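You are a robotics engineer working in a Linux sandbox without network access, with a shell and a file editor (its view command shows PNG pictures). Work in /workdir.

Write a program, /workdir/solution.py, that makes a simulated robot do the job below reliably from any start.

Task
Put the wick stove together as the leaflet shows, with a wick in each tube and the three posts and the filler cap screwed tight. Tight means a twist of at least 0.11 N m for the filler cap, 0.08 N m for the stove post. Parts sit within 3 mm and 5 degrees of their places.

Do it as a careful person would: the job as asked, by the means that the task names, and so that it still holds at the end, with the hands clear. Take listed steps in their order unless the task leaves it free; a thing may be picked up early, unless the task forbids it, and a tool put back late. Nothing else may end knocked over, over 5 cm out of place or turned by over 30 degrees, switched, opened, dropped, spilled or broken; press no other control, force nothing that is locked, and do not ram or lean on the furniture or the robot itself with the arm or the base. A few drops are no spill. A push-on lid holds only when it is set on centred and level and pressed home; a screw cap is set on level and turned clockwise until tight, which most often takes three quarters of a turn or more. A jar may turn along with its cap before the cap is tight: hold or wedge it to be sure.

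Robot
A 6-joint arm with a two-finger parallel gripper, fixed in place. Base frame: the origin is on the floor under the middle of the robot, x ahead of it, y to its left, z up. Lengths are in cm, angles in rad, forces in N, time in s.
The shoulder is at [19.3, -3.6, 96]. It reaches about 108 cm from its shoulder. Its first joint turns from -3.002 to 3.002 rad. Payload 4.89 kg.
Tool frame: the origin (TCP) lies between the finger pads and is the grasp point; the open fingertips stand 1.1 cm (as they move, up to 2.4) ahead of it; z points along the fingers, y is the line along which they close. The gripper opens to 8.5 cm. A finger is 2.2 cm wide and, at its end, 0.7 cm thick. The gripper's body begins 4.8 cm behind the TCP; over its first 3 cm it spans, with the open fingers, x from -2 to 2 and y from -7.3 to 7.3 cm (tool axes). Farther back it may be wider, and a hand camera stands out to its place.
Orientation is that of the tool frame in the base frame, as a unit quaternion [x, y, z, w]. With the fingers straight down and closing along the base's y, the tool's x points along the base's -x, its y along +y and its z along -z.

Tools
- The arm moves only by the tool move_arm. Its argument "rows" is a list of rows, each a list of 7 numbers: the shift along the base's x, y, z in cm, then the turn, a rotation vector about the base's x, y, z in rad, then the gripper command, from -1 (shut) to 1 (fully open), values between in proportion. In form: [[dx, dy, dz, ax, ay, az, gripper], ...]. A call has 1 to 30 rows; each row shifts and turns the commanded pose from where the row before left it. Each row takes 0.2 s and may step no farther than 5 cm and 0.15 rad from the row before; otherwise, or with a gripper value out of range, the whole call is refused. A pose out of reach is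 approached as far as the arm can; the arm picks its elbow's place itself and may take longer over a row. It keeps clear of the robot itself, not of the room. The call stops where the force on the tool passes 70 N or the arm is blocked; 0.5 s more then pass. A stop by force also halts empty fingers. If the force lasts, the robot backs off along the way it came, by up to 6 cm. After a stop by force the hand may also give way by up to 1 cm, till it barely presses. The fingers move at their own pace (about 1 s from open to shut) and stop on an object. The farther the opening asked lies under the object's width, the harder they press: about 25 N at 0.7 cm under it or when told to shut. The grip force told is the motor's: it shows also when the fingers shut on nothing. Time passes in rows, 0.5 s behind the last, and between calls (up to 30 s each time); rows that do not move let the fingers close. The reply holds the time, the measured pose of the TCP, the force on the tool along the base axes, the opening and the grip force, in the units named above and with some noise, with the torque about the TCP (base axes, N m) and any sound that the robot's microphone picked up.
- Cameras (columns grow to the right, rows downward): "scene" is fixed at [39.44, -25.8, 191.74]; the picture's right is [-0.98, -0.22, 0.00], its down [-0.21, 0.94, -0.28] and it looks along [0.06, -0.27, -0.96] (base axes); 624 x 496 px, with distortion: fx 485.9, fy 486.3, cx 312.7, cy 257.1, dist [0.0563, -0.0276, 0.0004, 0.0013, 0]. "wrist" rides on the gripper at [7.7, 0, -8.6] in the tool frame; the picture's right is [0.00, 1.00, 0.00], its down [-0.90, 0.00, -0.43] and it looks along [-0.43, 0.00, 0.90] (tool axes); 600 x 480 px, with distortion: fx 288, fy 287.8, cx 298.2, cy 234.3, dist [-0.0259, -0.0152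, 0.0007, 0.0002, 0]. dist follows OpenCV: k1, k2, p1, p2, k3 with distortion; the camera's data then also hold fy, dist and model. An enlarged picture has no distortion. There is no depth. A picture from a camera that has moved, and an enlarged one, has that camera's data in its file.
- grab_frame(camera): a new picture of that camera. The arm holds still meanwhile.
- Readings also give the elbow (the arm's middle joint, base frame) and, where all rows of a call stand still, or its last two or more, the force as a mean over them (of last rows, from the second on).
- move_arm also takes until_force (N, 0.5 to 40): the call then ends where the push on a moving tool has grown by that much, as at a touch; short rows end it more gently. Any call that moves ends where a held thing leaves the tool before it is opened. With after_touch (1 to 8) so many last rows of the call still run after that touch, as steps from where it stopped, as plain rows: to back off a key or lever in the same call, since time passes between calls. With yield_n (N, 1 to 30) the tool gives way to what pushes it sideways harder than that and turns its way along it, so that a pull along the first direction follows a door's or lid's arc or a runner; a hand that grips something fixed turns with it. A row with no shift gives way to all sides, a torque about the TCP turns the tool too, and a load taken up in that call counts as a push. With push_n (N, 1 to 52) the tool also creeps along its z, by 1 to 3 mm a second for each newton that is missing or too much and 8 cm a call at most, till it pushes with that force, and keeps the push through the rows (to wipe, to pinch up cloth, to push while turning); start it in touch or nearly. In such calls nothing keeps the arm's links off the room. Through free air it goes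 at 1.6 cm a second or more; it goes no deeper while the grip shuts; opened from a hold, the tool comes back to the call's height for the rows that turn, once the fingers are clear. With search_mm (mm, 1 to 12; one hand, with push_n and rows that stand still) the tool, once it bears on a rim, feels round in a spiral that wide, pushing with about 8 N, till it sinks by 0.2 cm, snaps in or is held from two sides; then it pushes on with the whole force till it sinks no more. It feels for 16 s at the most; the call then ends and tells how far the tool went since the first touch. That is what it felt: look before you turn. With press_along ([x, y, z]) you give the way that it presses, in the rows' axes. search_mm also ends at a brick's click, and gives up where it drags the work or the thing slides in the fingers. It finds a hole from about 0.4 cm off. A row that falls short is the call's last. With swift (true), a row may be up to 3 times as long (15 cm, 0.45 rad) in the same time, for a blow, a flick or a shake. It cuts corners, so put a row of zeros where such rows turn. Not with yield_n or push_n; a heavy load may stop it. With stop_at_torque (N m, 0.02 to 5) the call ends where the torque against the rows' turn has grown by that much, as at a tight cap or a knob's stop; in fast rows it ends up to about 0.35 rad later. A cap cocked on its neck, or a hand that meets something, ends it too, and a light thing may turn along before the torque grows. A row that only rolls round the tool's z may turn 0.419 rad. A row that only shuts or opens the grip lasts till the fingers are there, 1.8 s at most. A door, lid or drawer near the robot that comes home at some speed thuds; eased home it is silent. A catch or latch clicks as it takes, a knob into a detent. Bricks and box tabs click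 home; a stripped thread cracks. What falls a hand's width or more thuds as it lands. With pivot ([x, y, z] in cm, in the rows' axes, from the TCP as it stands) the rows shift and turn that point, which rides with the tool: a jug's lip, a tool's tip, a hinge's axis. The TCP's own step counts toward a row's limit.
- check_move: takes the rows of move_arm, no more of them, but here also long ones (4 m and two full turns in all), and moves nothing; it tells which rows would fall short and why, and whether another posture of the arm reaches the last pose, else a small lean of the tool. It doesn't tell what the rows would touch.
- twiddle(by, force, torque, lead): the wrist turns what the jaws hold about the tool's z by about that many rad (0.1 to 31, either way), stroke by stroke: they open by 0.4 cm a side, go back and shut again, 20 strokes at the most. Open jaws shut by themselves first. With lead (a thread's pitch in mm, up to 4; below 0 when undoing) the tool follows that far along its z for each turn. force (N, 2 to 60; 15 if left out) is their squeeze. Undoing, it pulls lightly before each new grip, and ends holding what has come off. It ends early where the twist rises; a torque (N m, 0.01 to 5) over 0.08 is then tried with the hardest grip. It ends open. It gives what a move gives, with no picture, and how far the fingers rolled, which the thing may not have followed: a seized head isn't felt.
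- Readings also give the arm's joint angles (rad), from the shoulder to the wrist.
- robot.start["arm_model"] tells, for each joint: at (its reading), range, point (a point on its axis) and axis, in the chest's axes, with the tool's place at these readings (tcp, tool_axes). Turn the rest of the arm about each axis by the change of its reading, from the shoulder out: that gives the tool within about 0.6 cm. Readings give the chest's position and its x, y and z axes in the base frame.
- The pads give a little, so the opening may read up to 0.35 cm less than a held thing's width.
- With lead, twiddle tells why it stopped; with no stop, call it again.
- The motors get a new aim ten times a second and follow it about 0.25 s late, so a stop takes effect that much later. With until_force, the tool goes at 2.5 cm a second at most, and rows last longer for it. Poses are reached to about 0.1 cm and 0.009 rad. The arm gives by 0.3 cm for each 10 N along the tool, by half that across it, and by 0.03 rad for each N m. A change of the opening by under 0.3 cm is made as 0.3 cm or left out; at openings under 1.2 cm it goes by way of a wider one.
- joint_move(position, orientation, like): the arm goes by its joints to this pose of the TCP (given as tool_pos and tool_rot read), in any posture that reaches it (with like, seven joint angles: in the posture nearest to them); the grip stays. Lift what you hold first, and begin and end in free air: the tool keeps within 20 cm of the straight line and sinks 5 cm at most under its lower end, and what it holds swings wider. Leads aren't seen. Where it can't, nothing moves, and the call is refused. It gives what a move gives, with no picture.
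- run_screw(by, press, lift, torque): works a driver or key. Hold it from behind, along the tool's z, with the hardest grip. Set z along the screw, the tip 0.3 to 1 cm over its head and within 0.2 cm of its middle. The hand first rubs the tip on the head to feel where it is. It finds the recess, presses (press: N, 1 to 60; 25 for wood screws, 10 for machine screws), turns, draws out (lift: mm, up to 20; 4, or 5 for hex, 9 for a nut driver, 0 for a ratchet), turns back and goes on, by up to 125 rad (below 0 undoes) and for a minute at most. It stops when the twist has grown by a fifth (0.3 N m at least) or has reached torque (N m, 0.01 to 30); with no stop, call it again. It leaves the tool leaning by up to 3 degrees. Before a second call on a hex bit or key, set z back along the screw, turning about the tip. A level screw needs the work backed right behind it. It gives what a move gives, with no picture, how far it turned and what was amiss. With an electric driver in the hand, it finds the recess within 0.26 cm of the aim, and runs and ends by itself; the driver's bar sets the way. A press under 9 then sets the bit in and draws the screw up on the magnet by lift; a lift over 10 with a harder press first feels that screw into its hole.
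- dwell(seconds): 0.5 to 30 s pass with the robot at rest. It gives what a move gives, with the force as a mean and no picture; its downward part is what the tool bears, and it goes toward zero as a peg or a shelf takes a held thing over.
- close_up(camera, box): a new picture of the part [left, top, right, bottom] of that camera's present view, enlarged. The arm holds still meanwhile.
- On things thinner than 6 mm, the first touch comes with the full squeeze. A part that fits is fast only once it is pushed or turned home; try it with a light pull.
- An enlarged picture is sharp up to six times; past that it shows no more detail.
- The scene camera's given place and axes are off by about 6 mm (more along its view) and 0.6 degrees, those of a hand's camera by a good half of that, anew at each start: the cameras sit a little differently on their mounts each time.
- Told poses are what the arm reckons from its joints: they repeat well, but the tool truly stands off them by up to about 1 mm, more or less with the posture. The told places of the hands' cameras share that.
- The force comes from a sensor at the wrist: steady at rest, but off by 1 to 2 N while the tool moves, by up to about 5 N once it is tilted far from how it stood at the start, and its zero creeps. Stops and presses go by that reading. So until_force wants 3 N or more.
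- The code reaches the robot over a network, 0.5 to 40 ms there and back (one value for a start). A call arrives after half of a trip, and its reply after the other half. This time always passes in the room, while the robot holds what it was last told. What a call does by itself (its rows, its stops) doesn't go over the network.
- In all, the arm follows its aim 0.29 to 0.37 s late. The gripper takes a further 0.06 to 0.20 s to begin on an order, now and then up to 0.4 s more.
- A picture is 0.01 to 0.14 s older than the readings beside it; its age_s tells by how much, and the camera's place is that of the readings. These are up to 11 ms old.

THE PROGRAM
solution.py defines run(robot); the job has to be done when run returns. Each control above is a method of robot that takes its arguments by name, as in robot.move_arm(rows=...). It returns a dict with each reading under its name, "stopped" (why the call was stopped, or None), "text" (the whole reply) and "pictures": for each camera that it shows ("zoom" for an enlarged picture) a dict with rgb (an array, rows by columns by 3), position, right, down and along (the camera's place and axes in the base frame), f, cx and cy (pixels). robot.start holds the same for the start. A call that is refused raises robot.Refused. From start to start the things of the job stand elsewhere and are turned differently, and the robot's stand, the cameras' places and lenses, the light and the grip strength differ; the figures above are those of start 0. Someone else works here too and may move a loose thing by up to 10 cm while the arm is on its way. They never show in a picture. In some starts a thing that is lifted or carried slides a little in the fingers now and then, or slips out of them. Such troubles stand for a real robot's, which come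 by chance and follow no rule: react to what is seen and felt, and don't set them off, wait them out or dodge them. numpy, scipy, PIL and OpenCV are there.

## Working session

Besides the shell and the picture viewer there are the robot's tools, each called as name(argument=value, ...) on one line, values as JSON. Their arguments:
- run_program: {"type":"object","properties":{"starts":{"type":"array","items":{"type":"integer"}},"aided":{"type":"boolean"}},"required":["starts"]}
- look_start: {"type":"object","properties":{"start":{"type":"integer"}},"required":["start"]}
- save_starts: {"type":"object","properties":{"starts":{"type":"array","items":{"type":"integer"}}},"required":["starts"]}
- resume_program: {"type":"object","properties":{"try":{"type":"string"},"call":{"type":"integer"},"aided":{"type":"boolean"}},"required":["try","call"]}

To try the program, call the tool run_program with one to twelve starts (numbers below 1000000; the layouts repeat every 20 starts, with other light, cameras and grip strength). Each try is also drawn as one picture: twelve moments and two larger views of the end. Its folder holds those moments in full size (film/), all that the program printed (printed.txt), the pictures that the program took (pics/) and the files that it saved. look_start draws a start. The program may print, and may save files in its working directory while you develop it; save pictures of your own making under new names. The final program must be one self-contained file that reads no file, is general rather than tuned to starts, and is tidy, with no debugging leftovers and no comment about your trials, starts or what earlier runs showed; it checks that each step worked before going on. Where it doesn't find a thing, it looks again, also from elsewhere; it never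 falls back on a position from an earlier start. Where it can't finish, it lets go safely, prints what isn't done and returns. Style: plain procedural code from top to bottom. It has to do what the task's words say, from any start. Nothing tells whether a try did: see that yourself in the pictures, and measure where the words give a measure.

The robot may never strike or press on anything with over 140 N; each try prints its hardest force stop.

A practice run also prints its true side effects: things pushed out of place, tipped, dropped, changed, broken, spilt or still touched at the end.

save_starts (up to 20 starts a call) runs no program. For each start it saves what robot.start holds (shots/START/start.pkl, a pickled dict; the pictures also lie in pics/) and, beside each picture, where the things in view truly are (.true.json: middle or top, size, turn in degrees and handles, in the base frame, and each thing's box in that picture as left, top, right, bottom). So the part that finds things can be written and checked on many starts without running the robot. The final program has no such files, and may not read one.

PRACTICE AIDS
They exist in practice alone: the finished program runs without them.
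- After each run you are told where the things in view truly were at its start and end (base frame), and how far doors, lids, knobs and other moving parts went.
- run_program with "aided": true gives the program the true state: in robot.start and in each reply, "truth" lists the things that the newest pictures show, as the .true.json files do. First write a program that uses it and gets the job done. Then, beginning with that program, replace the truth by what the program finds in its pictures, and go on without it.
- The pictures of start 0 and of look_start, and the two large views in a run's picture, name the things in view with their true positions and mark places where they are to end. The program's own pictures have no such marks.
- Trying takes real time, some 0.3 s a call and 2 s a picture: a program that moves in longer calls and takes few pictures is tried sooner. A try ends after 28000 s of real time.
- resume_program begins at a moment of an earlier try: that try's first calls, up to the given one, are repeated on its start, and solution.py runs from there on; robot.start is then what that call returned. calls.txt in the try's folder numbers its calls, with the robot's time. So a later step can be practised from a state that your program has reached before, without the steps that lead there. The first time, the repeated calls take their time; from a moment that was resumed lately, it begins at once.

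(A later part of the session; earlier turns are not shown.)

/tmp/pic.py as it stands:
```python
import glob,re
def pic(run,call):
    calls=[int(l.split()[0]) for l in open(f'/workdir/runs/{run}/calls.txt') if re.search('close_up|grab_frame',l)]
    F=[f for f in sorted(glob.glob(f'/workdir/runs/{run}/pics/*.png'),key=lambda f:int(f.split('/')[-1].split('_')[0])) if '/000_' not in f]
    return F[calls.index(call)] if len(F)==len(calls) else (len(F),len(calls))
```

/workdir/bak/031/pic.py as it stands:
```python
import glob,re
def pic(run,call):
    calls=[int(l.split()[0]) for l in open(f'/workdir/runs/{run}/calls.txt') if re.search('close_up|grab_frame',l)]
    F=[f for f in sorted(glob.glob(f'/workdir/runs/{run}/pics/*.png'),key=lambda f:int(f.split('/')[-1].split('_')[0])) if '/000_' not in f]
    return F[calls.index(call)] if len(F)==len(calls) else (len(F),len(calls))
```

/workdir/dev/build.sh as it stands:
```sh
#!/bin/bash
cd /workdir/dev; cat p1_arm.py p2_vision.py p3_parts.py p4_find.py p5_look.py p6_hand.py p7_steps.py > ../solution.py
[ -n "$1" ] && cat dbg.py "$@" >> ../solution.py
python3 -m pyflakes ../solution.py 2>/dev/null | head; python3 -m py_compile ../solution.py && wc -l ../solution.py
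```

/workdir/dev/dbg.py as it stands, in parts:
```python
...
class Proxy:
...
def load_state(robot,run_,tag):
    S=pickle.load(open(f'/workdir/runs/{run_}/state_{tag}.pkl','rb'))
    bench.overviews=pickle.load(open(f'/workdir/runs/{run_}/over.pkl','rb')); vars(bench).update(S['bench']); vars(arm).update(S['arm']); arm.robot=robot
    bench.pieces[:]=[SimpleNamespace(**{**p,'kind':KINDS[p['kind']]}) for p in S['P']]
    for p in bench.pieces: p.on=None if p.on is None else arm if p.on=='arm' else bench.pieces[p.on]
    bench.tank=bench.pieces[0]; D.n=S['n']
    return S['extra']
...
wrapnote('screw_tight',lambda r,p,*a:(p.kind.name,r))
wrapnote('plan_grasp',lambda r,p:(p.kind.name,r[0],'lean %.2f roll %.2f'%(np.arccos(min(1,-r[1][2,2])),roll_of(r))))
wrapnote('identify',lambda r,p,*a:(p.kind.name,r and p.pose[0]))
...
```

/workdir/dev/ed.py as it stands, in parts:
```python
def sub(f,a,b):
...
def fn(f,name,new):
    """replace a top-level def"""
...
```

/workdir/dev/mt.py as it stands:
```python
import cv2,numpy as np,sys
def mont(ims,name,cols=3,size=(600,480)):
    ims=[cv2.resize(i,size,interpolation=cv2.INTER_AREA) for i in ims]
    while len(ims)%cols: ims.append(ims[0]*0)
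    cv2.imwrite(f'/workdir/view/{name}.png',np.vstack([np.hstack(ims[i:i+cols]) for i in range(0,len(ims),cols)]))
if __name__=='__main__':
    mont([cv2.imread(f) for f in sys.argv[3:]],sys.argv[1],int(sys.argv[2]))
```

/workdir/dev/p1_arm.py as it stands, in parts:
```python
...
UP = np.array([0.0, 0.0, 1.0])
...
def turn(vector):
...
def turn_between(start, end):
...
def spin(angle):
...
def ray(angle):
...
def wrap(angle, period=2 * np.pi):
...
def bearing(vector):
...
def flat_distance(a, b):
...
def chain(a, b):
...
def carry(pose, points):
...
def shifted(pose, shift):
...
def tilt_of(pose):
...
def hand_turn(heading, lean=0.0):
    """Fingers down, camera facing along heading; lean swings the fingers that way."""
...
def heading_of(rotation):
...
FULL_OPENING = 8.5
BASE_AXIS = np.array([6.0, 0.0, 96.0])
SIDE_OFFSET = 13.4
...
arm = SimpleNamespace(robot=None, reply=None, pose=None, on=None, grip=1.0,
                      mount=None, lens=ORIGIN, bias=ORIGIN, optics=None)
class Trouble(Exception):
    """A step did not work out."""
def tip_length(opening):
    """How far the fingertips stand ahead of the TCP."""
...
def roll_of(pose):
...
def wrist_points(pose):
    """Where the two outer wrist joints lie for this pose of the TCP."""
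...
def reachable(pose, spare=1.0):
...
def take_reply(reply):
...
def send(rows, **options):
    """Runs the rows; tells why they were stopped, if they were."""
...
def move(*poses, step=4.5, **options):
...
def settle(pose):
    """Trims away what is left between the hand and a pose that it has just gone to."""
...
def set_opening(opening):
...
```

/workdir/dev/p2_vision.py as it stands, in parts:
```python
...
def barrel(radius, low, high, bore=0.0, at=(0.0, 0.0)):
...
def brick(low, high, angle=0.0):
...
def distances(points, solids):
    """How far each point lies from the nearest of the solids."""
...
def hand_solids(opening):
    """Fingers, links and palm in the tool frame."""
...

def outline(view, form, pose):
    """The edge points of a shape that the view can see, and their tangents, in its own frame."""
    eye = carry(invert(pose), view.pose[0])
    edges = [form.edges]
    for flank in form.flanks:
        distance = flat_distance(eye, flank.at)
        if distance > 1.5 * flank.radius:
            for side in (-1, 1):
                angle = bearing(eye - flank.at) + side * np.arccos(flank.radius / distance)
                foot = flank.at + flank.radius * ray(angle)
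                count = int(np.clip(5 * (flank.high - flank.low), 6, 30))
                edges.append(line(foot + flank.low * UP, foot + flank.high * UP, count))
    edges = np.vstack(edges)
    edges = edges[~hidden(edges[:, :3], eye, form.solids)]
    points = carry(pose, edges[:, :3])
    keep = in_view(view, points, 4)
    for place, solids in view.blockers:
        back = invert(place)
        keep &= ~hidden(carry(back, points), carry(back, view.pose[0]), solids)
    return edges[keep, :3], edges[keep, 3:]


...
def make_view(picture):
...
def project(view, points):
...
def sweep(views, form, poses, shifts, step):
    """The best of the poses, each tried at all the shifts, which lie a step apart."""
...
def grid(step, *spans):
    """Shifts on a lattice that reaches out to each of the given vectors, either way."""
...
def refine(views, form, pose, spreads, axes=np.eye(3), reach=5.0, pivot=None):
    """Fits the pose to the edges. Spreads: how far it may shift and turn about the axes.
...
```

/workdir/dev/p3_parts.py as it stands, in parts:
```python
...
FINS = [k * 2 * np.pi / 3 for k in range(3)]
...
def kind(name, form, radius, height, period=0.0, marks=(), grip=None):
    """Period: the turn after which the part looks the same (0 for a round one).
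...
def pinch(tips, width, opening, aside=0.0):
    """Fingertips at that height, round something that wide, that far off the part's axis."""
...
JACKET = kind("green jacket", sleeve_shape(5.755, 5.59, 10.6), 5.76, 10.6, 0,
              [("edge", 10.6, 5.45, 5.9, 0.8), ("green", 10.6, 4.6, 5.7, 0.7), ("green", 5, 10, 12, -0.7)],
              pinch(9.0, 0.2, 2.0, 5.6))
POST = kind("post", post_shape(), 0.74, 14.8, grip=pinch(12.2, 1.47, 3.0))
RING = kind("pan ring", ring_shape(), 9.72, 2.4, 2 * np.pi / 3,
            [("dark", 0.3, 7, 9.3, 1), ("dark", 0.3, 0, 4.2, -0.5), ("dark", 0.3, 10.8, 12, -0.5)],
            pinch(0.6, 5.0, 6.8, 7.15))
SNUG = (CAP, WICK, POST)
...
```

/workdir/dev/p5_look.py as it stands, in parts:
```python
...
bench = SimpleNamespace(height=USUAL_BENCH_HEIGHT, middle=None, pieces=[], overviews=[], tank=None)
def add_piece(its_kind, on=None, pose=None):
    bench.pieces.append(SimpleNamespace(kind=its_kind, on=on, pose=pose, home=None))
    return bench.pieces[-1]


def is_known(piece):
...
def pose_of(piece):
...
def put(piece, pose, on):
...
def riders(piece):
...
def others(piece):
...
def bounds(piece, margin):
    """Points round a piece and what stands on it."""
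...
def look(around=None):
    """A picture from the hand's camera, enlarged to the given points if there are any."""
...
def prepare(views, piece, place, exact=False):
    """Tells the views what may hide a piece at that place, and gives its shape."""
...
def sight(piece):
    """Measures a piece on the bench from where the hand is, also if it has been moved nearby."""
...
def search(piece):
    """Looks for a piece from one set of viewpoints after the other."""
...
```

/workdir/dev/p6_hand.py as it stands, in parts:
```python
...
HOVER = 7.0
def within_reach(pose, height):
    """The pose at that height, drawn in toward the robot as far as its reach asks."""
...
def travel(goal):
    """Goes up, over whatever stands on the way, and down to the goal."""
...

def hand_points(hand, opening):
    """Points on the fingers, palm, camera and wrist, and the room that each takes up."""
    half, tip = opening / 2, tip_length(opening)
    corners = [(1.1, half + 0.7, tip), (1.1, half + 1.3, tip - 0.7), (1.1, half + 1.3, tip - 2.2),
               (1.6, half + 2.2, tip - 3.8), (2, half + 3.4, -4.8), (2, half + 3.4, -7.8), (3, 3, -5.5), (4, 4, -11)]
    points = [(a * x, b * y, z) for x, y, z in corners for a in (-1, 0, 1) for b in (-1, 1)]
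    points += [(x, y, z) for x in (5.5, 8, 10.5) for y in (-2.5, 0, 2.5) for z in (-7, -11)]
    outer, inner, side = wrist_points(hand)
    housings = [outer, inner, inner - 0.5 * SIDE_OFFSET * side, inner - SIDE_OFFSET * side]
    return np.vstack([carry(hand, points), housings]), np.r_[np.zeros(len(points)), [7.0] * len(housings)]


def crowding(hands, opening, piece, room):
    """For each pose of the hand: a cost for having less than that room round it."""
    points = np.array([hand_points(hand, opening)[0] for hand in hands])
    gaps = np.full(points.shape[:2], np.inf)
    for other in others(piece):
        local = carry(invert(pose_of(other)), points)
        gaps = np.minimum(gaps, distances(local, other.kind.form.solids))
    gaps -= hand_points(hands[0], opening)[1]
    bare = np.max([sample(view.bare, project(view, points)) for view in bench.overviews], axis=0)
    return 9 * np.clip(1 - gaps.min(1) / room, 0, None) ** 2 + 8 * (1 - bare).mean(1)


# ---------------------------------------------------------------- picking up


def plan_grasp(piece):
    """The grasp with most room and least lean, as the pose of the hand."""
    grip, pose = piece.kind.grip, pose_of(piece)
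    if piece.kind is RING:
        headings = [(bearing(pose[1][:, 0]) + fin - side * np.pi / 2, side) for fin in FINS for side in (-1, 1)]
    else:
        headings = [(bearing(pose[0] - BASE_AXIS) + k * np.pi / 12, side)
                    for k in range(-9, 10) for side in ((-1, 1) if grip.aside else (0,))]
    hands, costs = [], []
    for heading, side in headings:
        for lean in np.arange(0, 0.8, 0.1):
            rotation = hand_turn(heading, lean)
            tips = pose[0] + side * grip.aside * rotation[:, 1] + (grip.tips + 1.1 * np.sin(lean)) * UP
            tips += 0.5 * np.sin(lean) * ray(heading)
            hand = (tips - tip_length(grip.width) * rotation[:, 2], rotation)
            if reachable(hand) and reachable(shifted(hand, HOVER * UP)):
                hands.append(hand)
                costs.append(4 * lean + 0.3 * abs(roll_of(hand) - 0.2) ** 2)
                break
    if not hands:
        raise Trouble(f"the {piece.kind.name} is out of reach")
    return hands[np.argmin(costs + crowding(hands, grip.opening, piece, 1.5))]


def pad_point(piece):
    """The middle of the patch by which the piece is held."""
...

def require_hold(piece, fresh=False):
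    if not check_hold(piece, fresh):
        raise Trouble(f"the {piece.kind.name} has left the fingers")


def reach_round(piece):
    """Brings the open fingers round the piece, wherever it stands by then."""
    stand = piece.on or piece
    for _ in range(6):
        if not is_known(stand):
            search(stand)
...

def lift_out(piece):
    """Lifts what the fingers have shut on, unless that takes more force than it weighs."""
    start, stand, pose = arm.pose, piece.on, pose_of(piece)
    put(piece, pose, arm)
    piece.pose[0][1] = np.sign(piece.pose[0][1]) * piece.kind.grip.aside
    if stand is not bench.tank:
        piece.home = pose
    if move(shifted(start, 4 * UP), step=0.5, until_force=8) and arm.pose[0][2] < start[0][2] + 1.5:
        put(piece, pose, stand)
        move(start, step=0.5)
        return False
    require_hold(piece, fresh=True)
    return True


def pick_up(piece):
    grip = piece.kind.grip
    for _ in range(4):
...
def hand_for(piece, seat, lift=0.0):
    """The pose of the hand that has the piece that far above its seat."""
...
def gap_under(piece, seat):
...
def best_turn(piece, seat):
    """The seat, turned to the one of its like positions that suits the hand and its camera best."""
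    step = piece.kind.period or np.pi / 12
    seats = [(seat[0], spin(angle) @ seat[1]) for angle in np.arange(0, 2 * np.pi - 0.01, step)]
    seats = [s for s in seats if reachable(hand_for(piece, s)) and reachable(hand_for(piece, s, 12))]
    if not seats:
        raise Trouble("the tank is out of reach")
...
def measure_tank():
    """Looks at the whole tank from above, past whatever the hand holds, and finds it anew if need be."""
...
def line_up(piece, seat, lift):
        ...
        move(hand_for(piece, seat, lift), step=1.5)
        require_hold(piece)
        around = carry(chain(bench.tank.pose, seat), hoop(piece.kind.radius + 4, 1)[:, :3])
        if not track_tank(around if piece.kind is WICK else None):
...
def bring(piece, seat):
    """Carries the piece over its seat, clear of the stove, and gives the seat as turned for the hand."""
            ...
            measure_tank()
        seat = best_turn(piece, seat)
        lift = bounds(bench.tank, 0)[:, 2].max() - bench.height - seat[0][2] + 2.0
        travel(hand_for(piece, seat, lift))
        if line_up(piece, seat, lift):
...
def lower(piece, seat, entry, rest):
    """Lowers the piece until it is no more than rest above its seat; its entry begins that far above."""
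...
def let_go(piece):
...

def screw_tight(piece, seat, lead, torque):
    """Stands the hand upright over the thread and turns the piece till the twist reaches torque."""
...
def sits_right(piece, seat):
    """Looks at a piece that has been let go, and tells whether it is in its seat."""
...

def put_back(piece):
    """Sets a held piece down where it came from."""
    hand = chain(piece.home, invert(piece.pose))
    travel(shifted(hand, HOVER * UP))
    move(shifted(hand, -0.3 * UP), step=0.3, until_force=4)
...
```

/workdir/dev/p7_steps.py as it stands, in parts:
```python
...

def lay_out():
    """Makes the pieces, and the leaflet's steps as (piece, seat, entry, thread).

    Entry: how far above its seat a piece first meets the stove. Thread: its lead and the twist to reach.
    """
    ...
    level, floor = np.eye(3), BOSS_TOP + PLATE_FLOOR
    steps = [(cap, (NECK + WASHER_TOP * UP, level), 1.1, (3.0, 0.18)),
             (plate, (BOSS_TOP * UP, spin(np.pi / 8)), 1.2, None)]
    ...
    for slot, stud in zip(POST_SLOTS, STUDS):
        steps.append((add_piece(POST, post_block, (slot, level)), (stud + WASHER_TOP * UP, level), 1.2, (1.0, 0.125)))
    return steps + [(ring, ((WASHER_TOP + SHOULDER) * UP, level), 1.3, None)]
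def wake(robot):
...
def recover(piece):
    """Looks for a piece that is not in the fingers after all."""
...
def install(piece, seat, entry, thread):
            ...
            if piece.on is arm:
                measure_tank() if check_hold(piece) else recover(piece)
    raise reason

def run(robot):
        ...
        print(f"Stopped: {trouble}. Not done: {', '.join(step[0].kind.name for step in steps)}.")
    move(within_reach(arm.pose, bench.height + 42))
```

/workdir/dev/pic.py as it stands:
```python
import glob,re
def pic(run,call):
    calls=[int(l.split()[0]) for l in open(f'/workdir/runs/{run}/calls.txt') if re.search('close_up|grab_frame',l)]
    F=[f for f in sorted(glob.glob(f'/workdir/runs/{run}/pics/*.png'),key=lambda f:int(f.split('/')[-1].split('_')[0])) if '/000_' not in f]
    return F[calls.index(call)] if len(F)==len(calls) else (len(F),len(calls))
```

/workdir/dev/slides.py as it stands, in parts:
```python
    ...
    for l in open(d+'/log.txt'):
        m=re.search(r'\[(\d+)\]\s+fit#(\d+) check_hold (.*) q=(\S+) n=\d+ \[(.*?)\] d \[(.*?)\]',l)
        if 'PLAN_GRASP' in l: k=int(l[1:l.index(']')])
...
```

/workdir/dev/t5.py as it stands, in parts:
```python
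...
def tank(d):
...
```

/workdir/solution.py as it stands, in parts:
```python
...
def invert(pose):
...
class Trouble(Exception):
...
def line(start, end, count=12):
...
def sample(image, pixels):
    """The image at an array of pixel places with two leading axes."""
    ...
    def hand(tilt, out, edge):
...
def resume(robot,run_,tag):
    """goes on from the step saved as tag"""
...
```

```bash
cd /workdir; ls runs/032_start14/film | head -20; python3 - <<'E'
import sys; sys.path.insert(0,'/workdir/dev')
import cv2,glob
from mt import mont
from pic import pic
F=sorted(glob.glob('/workdir/runs/032_start14/film/*'))
mont([cv2.imread(f) for f in (pic('032_start14',42),F[2],F[3])],'a',3)
E
```

```text
00_0s.png
01_21s.png
02_39s.png
03_61s.png
04_78s.png
05_94s.png
06_107s.png
07_128s.png
08_150s.png
09_179s.png
10_210s.png
11_240s.png
```

View /workdir/view/a.png

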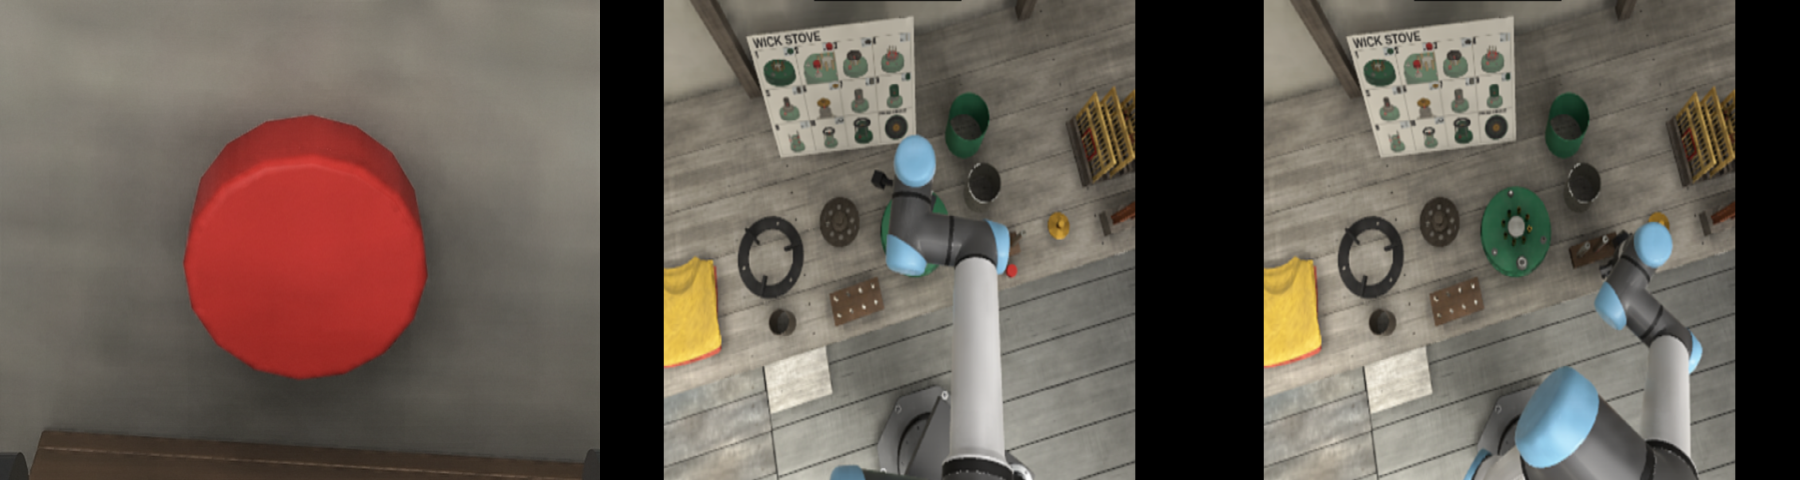

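```bash
cd /workdir; cat > dev/e12.py <<'E'
def run(robot):
    robot=Proxy(robot); wake(robot); sc=make_view(robot.start['pictures']['scene']); eye,al=sc.pose[0],sc.pose[1][:,2]
    P=eye+al*(125-eye[2])/al[2]; h=bearing(P-BASE_AXIS); P=BASE_AXIS+80*ray(h); P[2]=120; out=[]
    move((arm.pose[0]+10*UP,arm.pose[1]))
    move((BASE_AXIS+55*ray(h)+22*UP,hand_turn(h)))
    R=hand_turn(h,1.45); move((P,R)); set_opening(4.6)
    for k,roll in enumerate((0,1.57,-1.57)):
        a=turn_between(arm.pose[1],R@spin(roll)); n=int(np.linalg.norm(a)/.14)+1
        if k==2: a=-R[:,2]*3.14; n=24
        send([[0,0,0,*(a/n),arm.grip]]*n)
        u=project(sc,carry(arm.pose,np.array([[0,0,-12.]])))[0]
        p=robot.close_up(camera='scene',box=[float(x) for x in (u[0]-150,u[1]-120,u[0]+150,u[1]+120)])['pictures']['zoom']
        out.append((p,arm.pose))
    pickle.dump(out,open('hand.pkl','wb'))
E
dev/build.sh e12.py; python3 - <<'E'
import pickle,numpy as np,sys
sys.path.insert(0,'/workdir')
S=pickle.load(open('/workdir/runs/032_start14/state_s1.pkl','rb'))
b=S['P'][9]['pose']; cap=np.array([11.808,-56.798,78.65])
print([np.round(b[0]+b[1]@[x,0,0]-cap,2) for x in(-5,0,5)])
E
```

```text
1396 ../solution.py
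[array([ 3.04, -5.04, -5.77]), array([ 6.5 , -1.42, -5.77]), array([ 9.95,  2.19, -5.77])]
```

run_program(starts=[0])

```text
start 0: the program ran to its end; ended at 18 s after 10 calls; force stops 0; side effects: none; picture: runs/033_start0/film.png
truly, at the start (base frame, cm): stove tank middle [46.3, -61.0, 77.6], turned -133.0 degrees; burner plate middle [60.8, -46.9, 74.4], turned -138.0 degrees; stiff wick middle [56.3, -29.4, 76.3], turned -142.0 degrees; stiff wick middle [53.4, -31.6, 76.3], turned -142.0 degrees; stiff wick middle [50.6, -33.8, 76.3], turned -142.0 degrees; stiff wick middle [47.7, -36.0, 76.3], turned -142.0 degrees; stiff wick middle [58.6, -32.4, 76.3], turned -142.0 degrees; stiff wick middle [55.8, -34.6, 76.3], turned -142.0 degrees; stiff wick middle [52.9, -36.8, 76.3], turned -142.0 degrees; stiff wick middle [50.1, -39.0, 76.3], turned -142.0 degrees; narrow chimney middle [64.5, -25.6, 76.5], turned -162.0 degrees; middle chimney middle [31.8, -73.2, 77.4], turned -134.0 degrees; green jacket middle [29.6, -96.9, 78.3], turned -94.0 degrees; flame spreader middle [8.0, -85.4, 74.5], turned -5.0 degrees; pan ring middle [78.1, -38.5, 74.2], turned -115.0 degrees; filler cap middle [54.2, -84.0, 73.8], turned -68.0 degrees
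truly, at the end (base frame, cm): stove tank middle [46.3, -61.0, 77.6], turned -133.0 degrees; burner plate middle [60.8, -46.9, 74.4], turned -138.0 degrees; narrow chimney middle [64.5, -25.6, 76.5], turned -162.0 degrees; middle chimney middle [31.8, -73.2, 77.4], turned -134.0 degrees; green jacket middle [29.6, -96.9, 78.3], turned -94.0 degrees; flame spreader middle [8.0, -85.4, 74.5], turned -5.0 degrees; pan ring middle [78.1, -38.5, 74.2], turned -115.0 degrees; filler cap middle [54.2, -84.0, 73.8], turned -68.0 degrees; stove post middle [21.2, -65.4, 80.9], turned -129.0 degrees; stove post middle [18.0, -69.3, 80.9], turned -129.0 degrees; stove post middle [14.9, -73.2, 80.9], turned -129.0 degrees
```

```bash
cd /workdir; cat > dev/t10.py <<'E'
import sys,pickle; sys.path.insert(0,'/workdir'); sys.path.insert(0,'/workdir/dev')
import os; os.chdir('/tmp')
from solution import *
from mt import mont
ims=[]
for p,pose in pickle.load(open('/workdir/runs/033_start0/hand.pkl','rb')):
    v=make_view(p); eye=carry(invert(pose),v.pose[0]); side=1 if abs(eye[0])>abs(eye[1]) else 0
    # rectify onto the tool plane that faces the camera: 25 px per cm
    z,s=np.meshgrid(np.arange(-28,5,1/25),np.arange(-13,13,1/25)); P=np.zeros((*z.shape,3)); P[...,2]=z; P[...,side]=s
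    im=(sample(v.rgb,project(v,carry(pose,P)))[...,::-1]/255)**.55*255; im=im.astype(np.uint8).copy()
    for k in range(-28,5,2): cv2.line(im,(int((k+28)*25),0),(int((k+28)*25),650),(0,255,255) if k%10 else (0,0,255),1); 
    for k in range(-12,13,2): cv2.line(im,(0,int((k+13)*25)),(825,int((k+13)*25)),(0,255,255) if k else (0,0,255),1); cv2.putText(im,'xy'[side]+str(k),(0,int((k+13)*25)),0,.5,(255,0,255),1)
    print(eye); ims.append(im)
mont(ims[:2],'a',2,(825,650))
E
python3 dev/t10.py
```

```text
[-66.563   8.999 -47.107]
[  8.743  66.706 -46.959]
[ -9.112 -66.477 -47.171]
```

View /workdir/view/a.png

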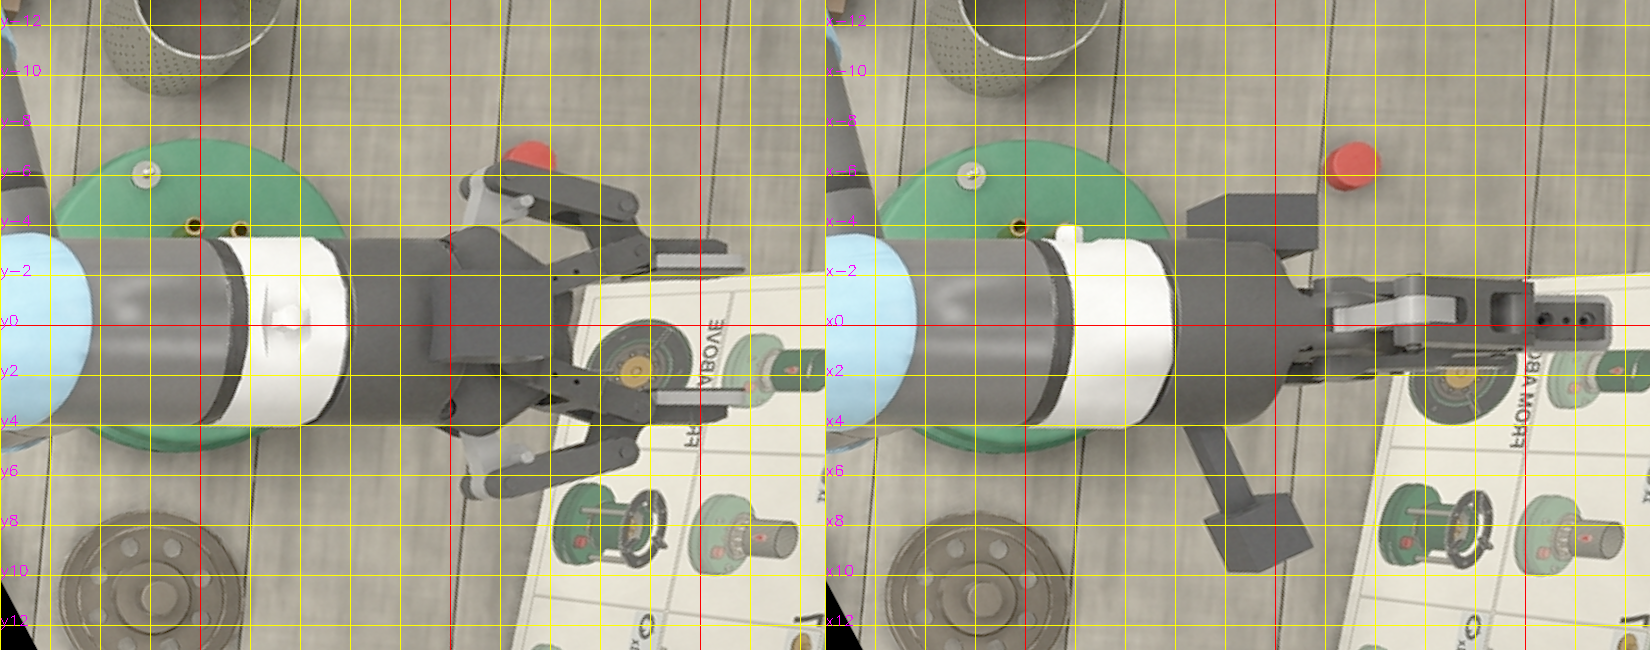

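```bash
cd /workdir/dev
cat > /tmp/ed2.py <<'E'
import sys; sys.path.insert(0,'/workdir/dev')
from ed import *
sub('p1_arm.py','''def outline(view''','''def outline(view''') if 0 else None
sub('p2_vision.py','''def outline(view''','''def body_solids(opening):
    """Knuckles, body and camera in the tool frame."""
    span = 5.0 + 0.28 * opening
    return [brick((-2.0, -span, -9.5), (2.0, span, -6.0)), barrel(3.9, -24, -8.0),
            brick((-5.6, -1.8, -13.0), (0.0, 1.8, -8.8)), brick((4.0, -1.9, -13.5), (10.2, 1.9, -8.3))]


def outline(view''')
sub('p5_look.py','pose=pose, home=None)','pose=pose, home=None, blocked=[])')
fn('p6_hand.py','hand_points','''
def hand_points(hand, opening):
    """Points on the fingers, palm, camera and wrist, and the room that each takes up."""
    half, tip = opening / 2, tip_length(opening)
    corners = [(1.1, half + 0.7, tip), (1.1, half + 1.3, tip - 0.7), (1.1, half + 1.3, tip - 2.2),
               (1.6, half + 2.2, tip - 3.8), (2, half + 3.4, -4.8), (2, half + 3.4, -7.8), (3, 3, -5.5), (4, 4, -11)]
    points = [(a * x, b * y, z) for x, y, z in corners for a in (-1, 0, 1) for b in (-1, 1)]
    points += [(x, y, z) for x in (-5.6, 6.5, 10.2) for y in (-2, 0, 2) for z in (-8.3, -13)]
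    outer, inner, side = wrist_points(hand)
    housings = [outer, inner, inner - 0.5 * SIDE_OFFSET * side, inner - SIDE_OFFSET * side]
    return np.vstack([carry(hand, points), housings]), np.r_[np.zeros(len(points)), [7.0] * len(housings)]
''')
fn('p6_hand.py','crowding','''
def crowding(hands, opening, piece, room):
    """For each pose of the hand: a cost for having less than that room round it."""
    points = np.array([hand_points(hand, opening)[0] for hand in hands])
    gaps = points[..., 2] - bench.height + room
    for other in others(piece):
        gaps = np.minimum(gaps, distances(carry(invert(pose_of(other)), points), other.kind.form.solids))
    gaps = (gaps - hand_points(hands[0], opening)[1]).min(1)
    rims = np.vstack([carry(pose_of(other), other.kind.form.edges[::4, :3]) for other in others(piece)])
    rims = rims[flat_distance(rims, hands[0][0]) < 28]
    local = np.array([carry(invert(hand), rims) for hand in hands])
    gaps = np.minimum(gaps, distances(local, hand_solids(opening) + body_solids(opening)).min(1, initial=room))
    bare = np.max([sample(view.bare, project(view, points)) for view in bench.overviews], axis=0)
    return 9 * np.clip(1 - gaps / room, 0, 1) ** 2 + 8 * (1 - bare).mean(1)


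def clear_lift(seat):
    """How far above its seat a piece is clear of all that is on the tank."""
    return bounds(bench.tank, 0)[:, 2].max() - bench.height - seat[0][2] + 2.0


def reachable_turns(piece, hold, seat, spare):
    """The like positions of a seat at which the hand can set the piece down, with that hold on it."""
    turns, lift = [], clear_lift(seat) * UP
    for angle in np.arange(0, 2 * np.pi - 0.01, piece.kind.period or np.pi / 12):
        turned = (seat[0], spin(angle) @ seat[1])
        hand = chain(chain(bench.tank.pose, turned), invert(hold))
        if reachable(hand, spare) and reachable(shifted(hand, lift), spare):
            turns.append(turned)
    return turns
''')
fn('p6_hand.py','plan_grasp','''
def grasps_on(piece, pose):
    """The poses of the hand that can take the piece, each with its lean."""
    grip = piece.kind.grip
    if piece.kind is RING:
        headings = [(bearing(pose[1][:, 0]) + fin - side * np.pi / 2, side) for fin in FINS for side in (-1, 1)]
    else:
        headings = [(bearing(pose[0] - BASE_AXIS) + k * np.pi / 12, side)
                    for k in range(-9, 10) for side in ((-1, 1) if grip.aside else (0,))]
    for heading, side in headings:
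        for lean in np.arange(0, 0.8, 0.1):
            rotation = hand_turn(heading, lean)
            tips = pose[0] + side * grip.aside * rotation[:, 1] + (grip.tips + 1.1 * np.sin(lean)) * UP
            tips += 0.5 * np.sin(lean) * ray(heading)
            yield (tips - tip_length(grip.width) * rotation[:, 2], rotation), lean


def plan_grasp(piece, seat):
    """Of the grasps that reach both the piece and its seat, the one with most room and least lean."""
    pose, hands, costs = pose_of(piece), [], []
    for hand, lean in grasps_on(piece, pose):
        if reachable(hand) and reachable(shifted(hand, HOVER * UP)):
            blocked = sum(flat_distance(hand[0], other[0]) < 2.5
                          and np.linalg.norm(turn_between(hand[1], other[1])) < 0.4 for other in piece.blocked)
            hands.append(hand)
            costs.append(4 * lean + 0.3 * abs(roll_of(hand) - 0.2) ** 2 + 4 * blocked)
    if hands:
        for index in np.argsort(costs + crowding(hands, piece.kind.grip.opening, piece, 1.5)):
            if reachable_turns(piece, chain(invert(hands[index]), pose), seat, 1.5):
                return hands[index]
    raise Trouble(f"the {piece.kind.name} is out of reach")
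''')
fn('p6_hand.py','check_hold','''
def holds(piece):
    """Tells whether the fingers stand as far apart as the piece is wide."""
    width = arm.reply["width"]
    return width > 0.08 and abs(width - piece.kind.grip.width) < 0.45


def check_hold(piece, fresh=False):
    """Measures how the piece sits in the fingers.

    Just after the grip its depth in them is known; later it is likeliest to slide along them.
    """
    view, axes, pivot = look(bounds(piece, 1.2)), arm.pose[1], pad_point(piece)
    pose, spreads = pose_of(piece), (0.1, 0.03, 0.015) if fresh else (0.025, 0.02, 0.06)
    form, spreads = prepare([view], piece, pose[0]), (*spreads, 0.01, 0.02, 0.02)
    found, quality = refine([view], form, pose, spreads, axes, 6.0, pivot)
    swings = np.arange(-0.4, 0.41, 0.02)[:, None]
    for turns, across in ((0 * UP[None], 0.05), (swings * axes[:, 1], 0.6), (swings * UP / 2, 0.6)):
        if quality < 0.7 and holds(piece):
            poses = [(pivot + swing @ (pose[0] - pivot), swing @ pose[1]) for swing in turn(turns)]
            shifts = grid(0.1, across * axes[:, 0], 0.1 * axes[:, 1], 1.1 * UP) - 0.7 * UP
            slid = refine([view], form, sweep([view], form, poses, shifts, 0.1), spreads, axes, 6.0, pivot)
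            if slid[1] > quality + 0.1:
                found, quality = slid
    if quality < 0.5 or not holds(piece):
        raise Trouble(f"the {piece.kind.name} has slipped in the fingers")
    put(piece, found, arm)
''')
fn('p6_hand.py','require_hold','')
sub('p6_hand.py','        require_hold(piece)\n','        check_hold(piece)\n')
fn('p6_hand.py','reach_round','''
def reach_round(piece, seat):
    """Brings the open fingers round the piece, wherever it stands by then."""
    stand = piece.on or piece
    for _ in range(6):
        if not is_known(stand):
            search(stand)
        grasp, before = plan_grasp(piece, seat), pose_of(piece)
        arm.grip = 2 * piece.kind.grip.opening / FULL_OPENING - 1
        travel(shifted(grasp, HOVER * UP))
        if not sight(stand) or flat_distance(before[0], pose_of(piece)[0]) > 2.0:
            continue
        grasp = chain(pose_of(piece), chain(invert(before), grasp))
        move(shifted(grasp, 0.6 * HOVER * UP))
        if not move(grasp, step=0.5, until_force=6):
            return settle(grasp)
        piece.blocked.append(grasp)
        move(shifted(arm.pose, HOVER * UP))
    raise Trouble(f"the fingers cannot get round the {piece.kind.name}")
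''')
fn('p6_hand.py','lift_out','''
def lift_out(piece):
    """Lifts what the fingers have shut on; sets it down again if it is stuck or slides in them."""
    start, stand, pose = arm.pose, piece.on, pose_of(piece)
    if stand is not bench.tank:
        piece.home = (stand, piece.pose)
    put(piece, pose, arm)
    piece.pose[0][1] = np.sign(piece.pose[0][1]) * piece.kind.grip.aside
    if not move(shifted(start, 4 * UP), step=0.5, until_force=8) or arm.pose[0][2] > start[0][2] + 1.5:
        depth = pose_of(piece)[0][2]
        check_hold(piece, fresh=True)
        if pose_of(piece)[0][2] > depth - 0.4:
            return True
    move(start, step=0.25, until_force=4)
    put(piece, pose, stand)
    return False
''')
fn('p6_hand.py','pick_up','''
def pick_up(piece, seat):
    for _ in range(4):
        reach_round(piece, seat)
        set_opening(0)
        if holds(piece) and lift_out(piece):
            return
        set_opening(piece.kind.grip.opening)
        move(shifted(arm.pose, HOVER * UP))
    raise Trouble(f"the {piece.kind.name} could not be picked up")


def put_back(piece):
    """Sets a held piece down where it came from."""
    stand, pose = piece.home
    hand = chain(chain(pose_of(stand), pose) if stand else pose, invert(piece.pose))
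    travel(shifted(hand, HOVER * UP))
    move(shifted(hand, 4 * UP))
    move(shifted(hand, -0.3 * UP), step=0.2, until_force=4)
    piece.on, piece.pose = piece.home
    set_opening(piece.kind.grip.opening)
    move(shifted(arm.pose, HOVER * UP))
''')
s=open('p6_hand.py').read(); i=s.rindex('\n\n\ndef put_back'); open('p6_hand.py','w').write(s[:i]+'\n\n\n')
sub('p6_hand.py','''    step = piece.kind.period or np.pi / 12
    seats = [(seat[0], spin(angle) @ seat[1]) for angle in np.arange(0, 2 * np.pi - 0.01, step)]
    seats = [s for s in seats if reachable(hand_for(piece, s)) and reachable(hand_for(piece, s, 12))]
''','''    seats = reachable_turns(piece, piece.pose, seat, 0.8)
''')
sub('p6_hand.py','''        seat = best_turn(piece, seat)
        lift = bounds(bench.tank, 0)[:, 2].max() - bench.height - seat[0][2] + 2.0
''','''        seat, lift = best_turn(piece, seat), clear_lift(seat)
''')
fn('p6_hand.py','screw_tight','''
def stand_over(piece, thread):
    """Stands the open hand upright round the head of a piece that is on its thread."""
    height = thread.tips + tip_length(piece.kind.grip.width)
    upright = (pose_of(piece)[0] + height * UP, hand_turn(heading_of(arm.pose[1])))
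    if move(upright, step=0.3, until_force=6):
        raise Trouble(f"the fingers cannot get round the {piece.kind.name}")
    settle(upright)


def screw_tight(piece, seat, thread):
    """Turns the piece till the twist is reached; tells whether that came after the thread had taken."""
    piece.pose, rolled = shifted(seat, gap_under(piece, seat) * UP), 0.0
    stand_over(piece, thread)
    for _ in range(4):
        reply = take_reply(arm.robot.twiddle(by=20.0, force=20, torque=thread.twist, lead=thread.lead))
        rolled += abs(reply["fingers rolled"])
        arm.grip = 2 * reply["width"] / FULL_OPENING - 1
        if reply["stopped"]:
            break
    return "torque asked for" in (arm.reply["stopped"] or "") and rolled > np.pi
''')
fn('p6_hand.py','unscrew','''
def unscrew(piece, seat, thread):
    """Takes a piece off its thread again, and puts it back where it came from."""
    reach_round(piece, seat)
    stand_over(piece, thread)
    take_reply(arm.robot.twiddle(by=-26.0, force=20, torque=0.3, lead=-thread.lead))
    set_opening(0)
    piece.pose = shifted(piece.pose, 0.3 * UP)
    if not holds(piece) or not lift_out(piece):
        set_opening(piece.kind.grip.opening)
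        move(shifted(arm.pose, HOVER * UP))
        raise Trouble(f"the {piece.kind.name} does not come off its thread")
    put_back(piece)
''')
sub('p3_parts.py','grip=pinch(12.2, 1.47, 3.0)','grip=pinch(10.8, 1.47, 3.0)')
sub('p7_steps.py','1.1, (3.0, 0.18))','1.1, CAP_THREAD)')
sub('p7_steps.py','1.2, (1.0, 0.125))','1.2, POST_THREAD)')
sub('p7_steps.py',''' Thread: its lead and the twist to reach.''','')
sub('p7_steps.py','''the job


def lay_out''','''the job

# Lead in mm, twist to reach in N m, and the height of the fingertips on the piece while they turn it.
CAP_THREAD = SimpleNamespace(lead=3.0, twist=0.18, tips=0.45)
POST_THREAD = SimpleNamespace(lead=1.0, twist=0.125, tips=12.2)


def lay_out''')
fn('p7_steps.py','install','''
def empty_hand():
    """Puts back what the hand holds; if that has fallen out, looks for it."""
    for piece in riders(arm):
        if holds(piece):
            put_back(piece)
        else:
            recover(piece)


def install(piece, seat, entry, thread):
    """Fetches a piece and fits it, over again if it doesn't end up right."""
    for attempt in range(5):
        try:
            if attempt:
                empty_hand()
                measure_tank()
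            if thread and piece.on is bench.tank:
                unscrew(piece, seat, thread)
            pick_up(piece, seat)
            turned = bring(piece, seat)
            lower(piece, turned, entry, entry - 0.3 if thread else 0.22)
            let_go(piece)
            tight = not thread or screw_tight(piece, turned, thread)
            if sits_right(piece, turned) and tight:
                return
            reason = Trouble(f"the {piece.kind.name} does not sit right")
        except Trouble as trouble:
            reason = trouble
    raise reason
''')
sub('p7_steps.py','''    move(within_reach(arm.pose, bench.height + 42))''','''    try:
        empty_hand()
        move(within_reach(arm.pose, bench.height + 42))
    except (Trouble, robot.Refused) as trouble:
        print(f"Also: {trouble}.")''')
E
python3 /tmp/ed2.py && ./build.sh e0.py; cd /workdir; cat > dev/t11.py <<'E'
import sys,pickle,time,glob,re; sys.path.insert(0,'/workdir')
import os; os.chdir('/tmp')
from solution import *
for run_ in sys.argv[1:]:
  out=[]
  for f in sorted(glob.glob(f'/workdir/runs/{run_}/state_s*.pkl'),key=lambda f:pickle.load(open(f,'rb'))['n']):
    tag=re.search(r'state_(s\d+)',f).group(1); bench.pieces.clear()
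    st=resume(SimpleNamespace(start=None,Refused=None),run_,tag)
    for p in bench.pieces: p.blocked=[]
    p,seat=st[0][:2]; t=time.time()
    if not is_known(p): continue
    h=plan_grasp(p,seat); c=crowding([h],p.kind.grip.opening,p,1.5)[0]; pose=pose_of(p); p.on=arm; p.pose=chain(invert(h),pose); arm.pose=h
    s=best_turn(p,seat); h2=hand_for(p,s); c2=crowding([h2],p.kind.grip.width+.8,p,.6)[0]
    rel=wrap(heading_of(h2[1])-bearing(carry(bench.tank.pose,s[0])-bench.tank.pose[0]))
    out.append(f"{p.kind.name[:6]} l{np.arccos(min(1,-h[1][2,2])):.1f} r{roll_of(h):.1f} c{c:.1f}>r{roll_of(h2):.1f} c{c2:.1f}"+(f" a{rel:.1f}" if p.kind in SNUG else ''))
  print(run_,'; '.join(out),'%.1fs'%(time.time()-t))
E
python3 dev/t11.py 032_start14 032_start7 032_start18 032_start11
```

```text
1442 ../solution.pyTraceback (most recent call last):
  File "/workdir/dev/t11.py", line 12, in <module>
    h=plan_grasp(p,seat); c=crowding([h],p.kind.grip.opening,p,1.5)[0]; pose=pose_of(p); p.on=arm; p.pose=chain(invert(h),pose); arm.pose=h
  File "/workdir/solution.py", line 1425, in h
    r=g(*a,**k); note(name.upper(),*f(r,*a)); return r
                                    ~^^^^^^
TypeError: <lambda>() takes 2 positional arguments but 3 were given
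```

```bash
cd /workdir; sed -i "s/wrapnote('plan_grasp',lambda r,p:/wrapnote('plan_grasp',lambda r,p,s:/; s/bench.pieces\[:\]=\[SimpleNamespace(\*\*{\*\*p,/bench.pieces[:]=[SimpleNamespace(**{'blocked':[],'home':None,**p,/" dev/dbg.py; dev/build.sh e0.py; python3 dev/t11.py 032_start14 032_start7 032_start18 032_start11
```

```text
1442 ../solution.py
032_start14 filler l0.2 r1.0 c0.9>r-0.5 c3.3 a2.2 0.1s
032_start7 filler l0.3 r0.4 c0.1>r-0.4 c4.0 a2.6; burner l0.0 r-0.1 c3.7>r1.5 c8.2; wick l0.0 r0.7 c3.9>r1.0 c4.6 a-2.7; wick l0.0 r1.0 c3.2>r0.8 c4.6 a2.6; wick l0.0 r0.7 c4.4>r-0.5 c4.8 a0.5; wick l0.0 r0.7 c3.8>r-0.8 c4.1 a-0.5; wick l0.0 r1.2 c4.0>r1.1 c3.9 a0.5; wick l0.0 r1.0 c4.1>r1.8 c4.0 a0.6; wick l0.1 r-0.1 c2.8>r-0.5 c3.8 a-2.5; wick l0.0 r-0.1 c3.1>r1.1 c4.6 a-1.7; narrow l0.0 r0.4 c1.5>r-0.8 c3.4; flame  l0.0 r0.4 c3.0>r-1.0 c3.3; middle l0.0 r0.4 c1.9>r-1.2 c8.6; green  l0.0 r0.1 c2.6>r-0.6 c7.8; post l0.0 r0.2 c1.2>r0.9 c3.7 a2.8; post l0.1 r-0.1 c1.6>r0.3 c3.1 a0.2 0.1s
032_start18 filler l0.0 r0.5 c0.0>r1.0 c4.5 a-2.5; burner l0.1 r0.4 c4.6>r1.6 c5.5; wick l0.0 r1.0 c3.7>r1.1 c3.8 a-2.7; wick l0.0 r-0.8 c3.8>r0.9 c3.5 a2.5; wick l0.0 r1.8 c3.5>r-0.4 c3.7 a0.5; wick l0.0 r-0.9 c4.3>r0.3 c3.6 a0.5; wick l0.0 r1.8 c3.5>r1.1 c3.4 a0.5; wick l0.0 r-0.9 c4.0>r-1.2 c3.5 a-2.6; wick l0.1 r-0.1 c2.1>r-0.4 c3.6 a-2.6; wick l0.0 r0.2 c3.1>r0.4 c5.0 a-2.6; narrow l0.0 r0.7 c1.2>r-0.6 c2.2; flame  l0.0 r-0.4 c3.4>r-0.7 c2.7; middle l0.0 r0.6 c2.9>r-0.9 c6.8; green  l0.4 r0.1 c3.0>r-0.8 c4.5; post l0.0 r-0.1 c2.0>r1.4 c2.6 a3.1; post l0.2 r-0.6 c2.2>r0.0 c1.9 a-0.2 0.1s
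032_start11 filler l0.0 r1.5 c1.3>r0.8 c4.8 a-2.5; burner l0.0 r-0.4 c3.9>r-1.0 c7.3; wick l0.0 r-0.8 c4.2>r-0.2 c4.6 a2.4; wick l0.0 r1.0 c3.7>r-1.2 c4.8 a0.6; wick l0.0 r0.7 c5.3>r-0.3 c4.7 a0.6; wick l0.0 r1.3 c3.6>r0.4 c4.1 a0.6; wick l0.0 r0.7 c4.3>r0.9 c3.6 a0.4; wick l0.0 r-1.1 c3.2>r-1.2 c3.2 a-2.5; wick l0.0 r-0.3 c3.0>r-0.3 c3.7 a-2.4; wick l0.0 r1.0 c2.4>r1.3 c4.7 a-1.6; narrow l0.0 r0.5 c1.2>r-0.6 c3.1; flame  l0.0 r-0.1 c2.2>r-1.2 c2.1; middle l0.0 r1.0 c1.8>r1.5 c6.3; green  l0.5 r0.5 c1.8>r1.6 c4.4; post l0.0 r-0.3 c0.6>r1.2 c4.2 a3.0; post l0.1 r-0.6 c1.7>r0.4 c1.9 a0.2; post l0.0 r1.0 c1.6>r-1.2 c3.7 a2.9; pan ri l0.0 r-0.6 c0.6>r-0.4 c2.3 0.0s
```

```bash
cd /workdir; cat > dev/e13.py <<'E'
def run(robot):
    steps=resume(robot,'032_start9','s3'); p,seat=steps[0][:2]; a=p.pose[0].copy(); b=np.array([46,-78,bench.height]); _g=grasps_on
    for tips,lean in ((9.0,.4),(9.6,.4),(9.9,.4),(10.1,.4),(9.6,0),(9.9,0),(10.1,0),(10.3,0)):
        JACKET.grip.tips=tips; globals()['grasps_on']=lambda q,pose:[(h,l) for h,l in _g(q,pose) if l>lean-.01]
        try:
            pick_up(p,seat); h0=p.pose; s=arm.pose; d=(b-a) if flat_distance(pose_of(p)[0],a)<8 else 0*a; d=np.array([*(b-pose_of(p)[0])[:2],0])
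            for _ in range(2):
                move(shifted(s,d)); move(shifted(s,d+8*UP)); move(shifted(s,d)); move(shifted(s,d+12*ray(2.4)))
            move(shifted(s,d)); check_hold(p)
            print(tips,lean,'w',arm.reply['width'],'moved',p.pose[0]-h0[0],turn_between(h0[1],p.pose[1]),'tilt %.3f'%tilt_of(pose_of(p)))
            p.home=(None,(b,np.eye(3))); hand=chain(p.home[1],invert(p.pose)); move(shifted(hand,-.3*UP),step=.3,until_force=4); p.on,p.pose=p.home; set_opening(2); move(shifted(arm.pose,7*UP))
        except Trouble as t:
            print(tips,lean,t,arm.reply['width']); empty_hand()
E
dev/build.sh e13.py
```

```text
1455 ../solution.py
```

resume_program(try="032_start9", call=422)

```text
start 9: the program ran to its end; ended at 816 s after 171 calls; force stops 0; side effects: none; picture: runs/034_start9/film.png
truly, at the start (base frame, cm): stove tank middle [58.8, -58.6, 77.6], turned -132.0 degrees; burner plate middle [80.2, -46.9, 74.4], turned -128.0 degrees; narrow chimney middle [78.4, -24.4, 76.5], turned 145.0 degrees; middle chimney middle [44.3, -73.9, 77.4], turned -150.0 degrees; green jacket middle [39.4, -93.4, 78.3], turned -103.0 degrees; flame spreader middle [26.5, -83.9, 74.5], turned -132.0 degrees; pan ring middle [94.2, -33.4, 74.2], turned -41.0 degrees; filler cap middle [33.8, -61.8, 73.8], turned 39.0 degrees; stove post middle [39.3, -64.9, 80.9], turned -135.0 degrees; stove post middle [35.8, -68.4, 80.9], turned -135.0 degrees; stove post middle [32.2, -72.0, 80.9], turned -135.0 degrees
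truly, at the end (base frame, cm): stove tank middle [58.8, -58.5, 77.6], turned -132.0 degrees; burner plate middle [59.0, -58.6, 82.4], turned -132.0 degrees; narrow chimney middle [59.0, -58.7, 84.9], turned 162.0 degrees; middle chimney middle [59.0, -58.6, 85.8], turned -132.0 degrees; green jacket middle [49.1, -71.3, 78.3], turned -118.0 degrees; flame spreader middle [59.0, -58.6, 89.1], turned -24.0 degrees; pan ring middle [94.2, -33.4, 74.2], turned -41.0 degrees; filler cap middle [52.9, -53.1, 80.1], turned 12.0 degrees; stove post middle [37.8, -63.2, 80.9], turned -133.0 degrees; stove post middle [34.5, -66.9, 80.9], turned -138.0 degrees; stove post middle [31.0, -70.5, 80.9], turned -134.0 degrees; post block middle [34.5, -66.9, 74.4], turned -133.0 degrees; door panel middle [25.0, -103.7, 80.7], turned -45.0 degrees
[435] the green jacket has slipped out of the fingers
9.0 0.4 the green jacket has slipped out of the fingers 0.0
[447] the green jacket has slipped in the fingers
9.6 0.4 the green jacket has slipped in the fingers 0.2
[463] the green jacket has slipped in the fingers
9.9 0.4 the green jacket has slipped in the fingers 0.15
[507] the green jacket could not be picked up
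10.1 0.4 the green jacket could not be picked up 2.0
9.6 0 w 0.28 moved [-1.919  0.004 -0.284] [-0.001 -0.19   0.006] tilt 0.197
[541] the green jacket has slipped in the fingers
9.9 0 the green jacket has slipped in the fingers 0.15
[567] the green jacket has slipped in the fingers
10.1 0 the green jacket has slipped in the fingers 0.32
[586] the green jacket has slipped in the fingers
10.3 0 the green jacket has slipped in the fingers 0.13
```

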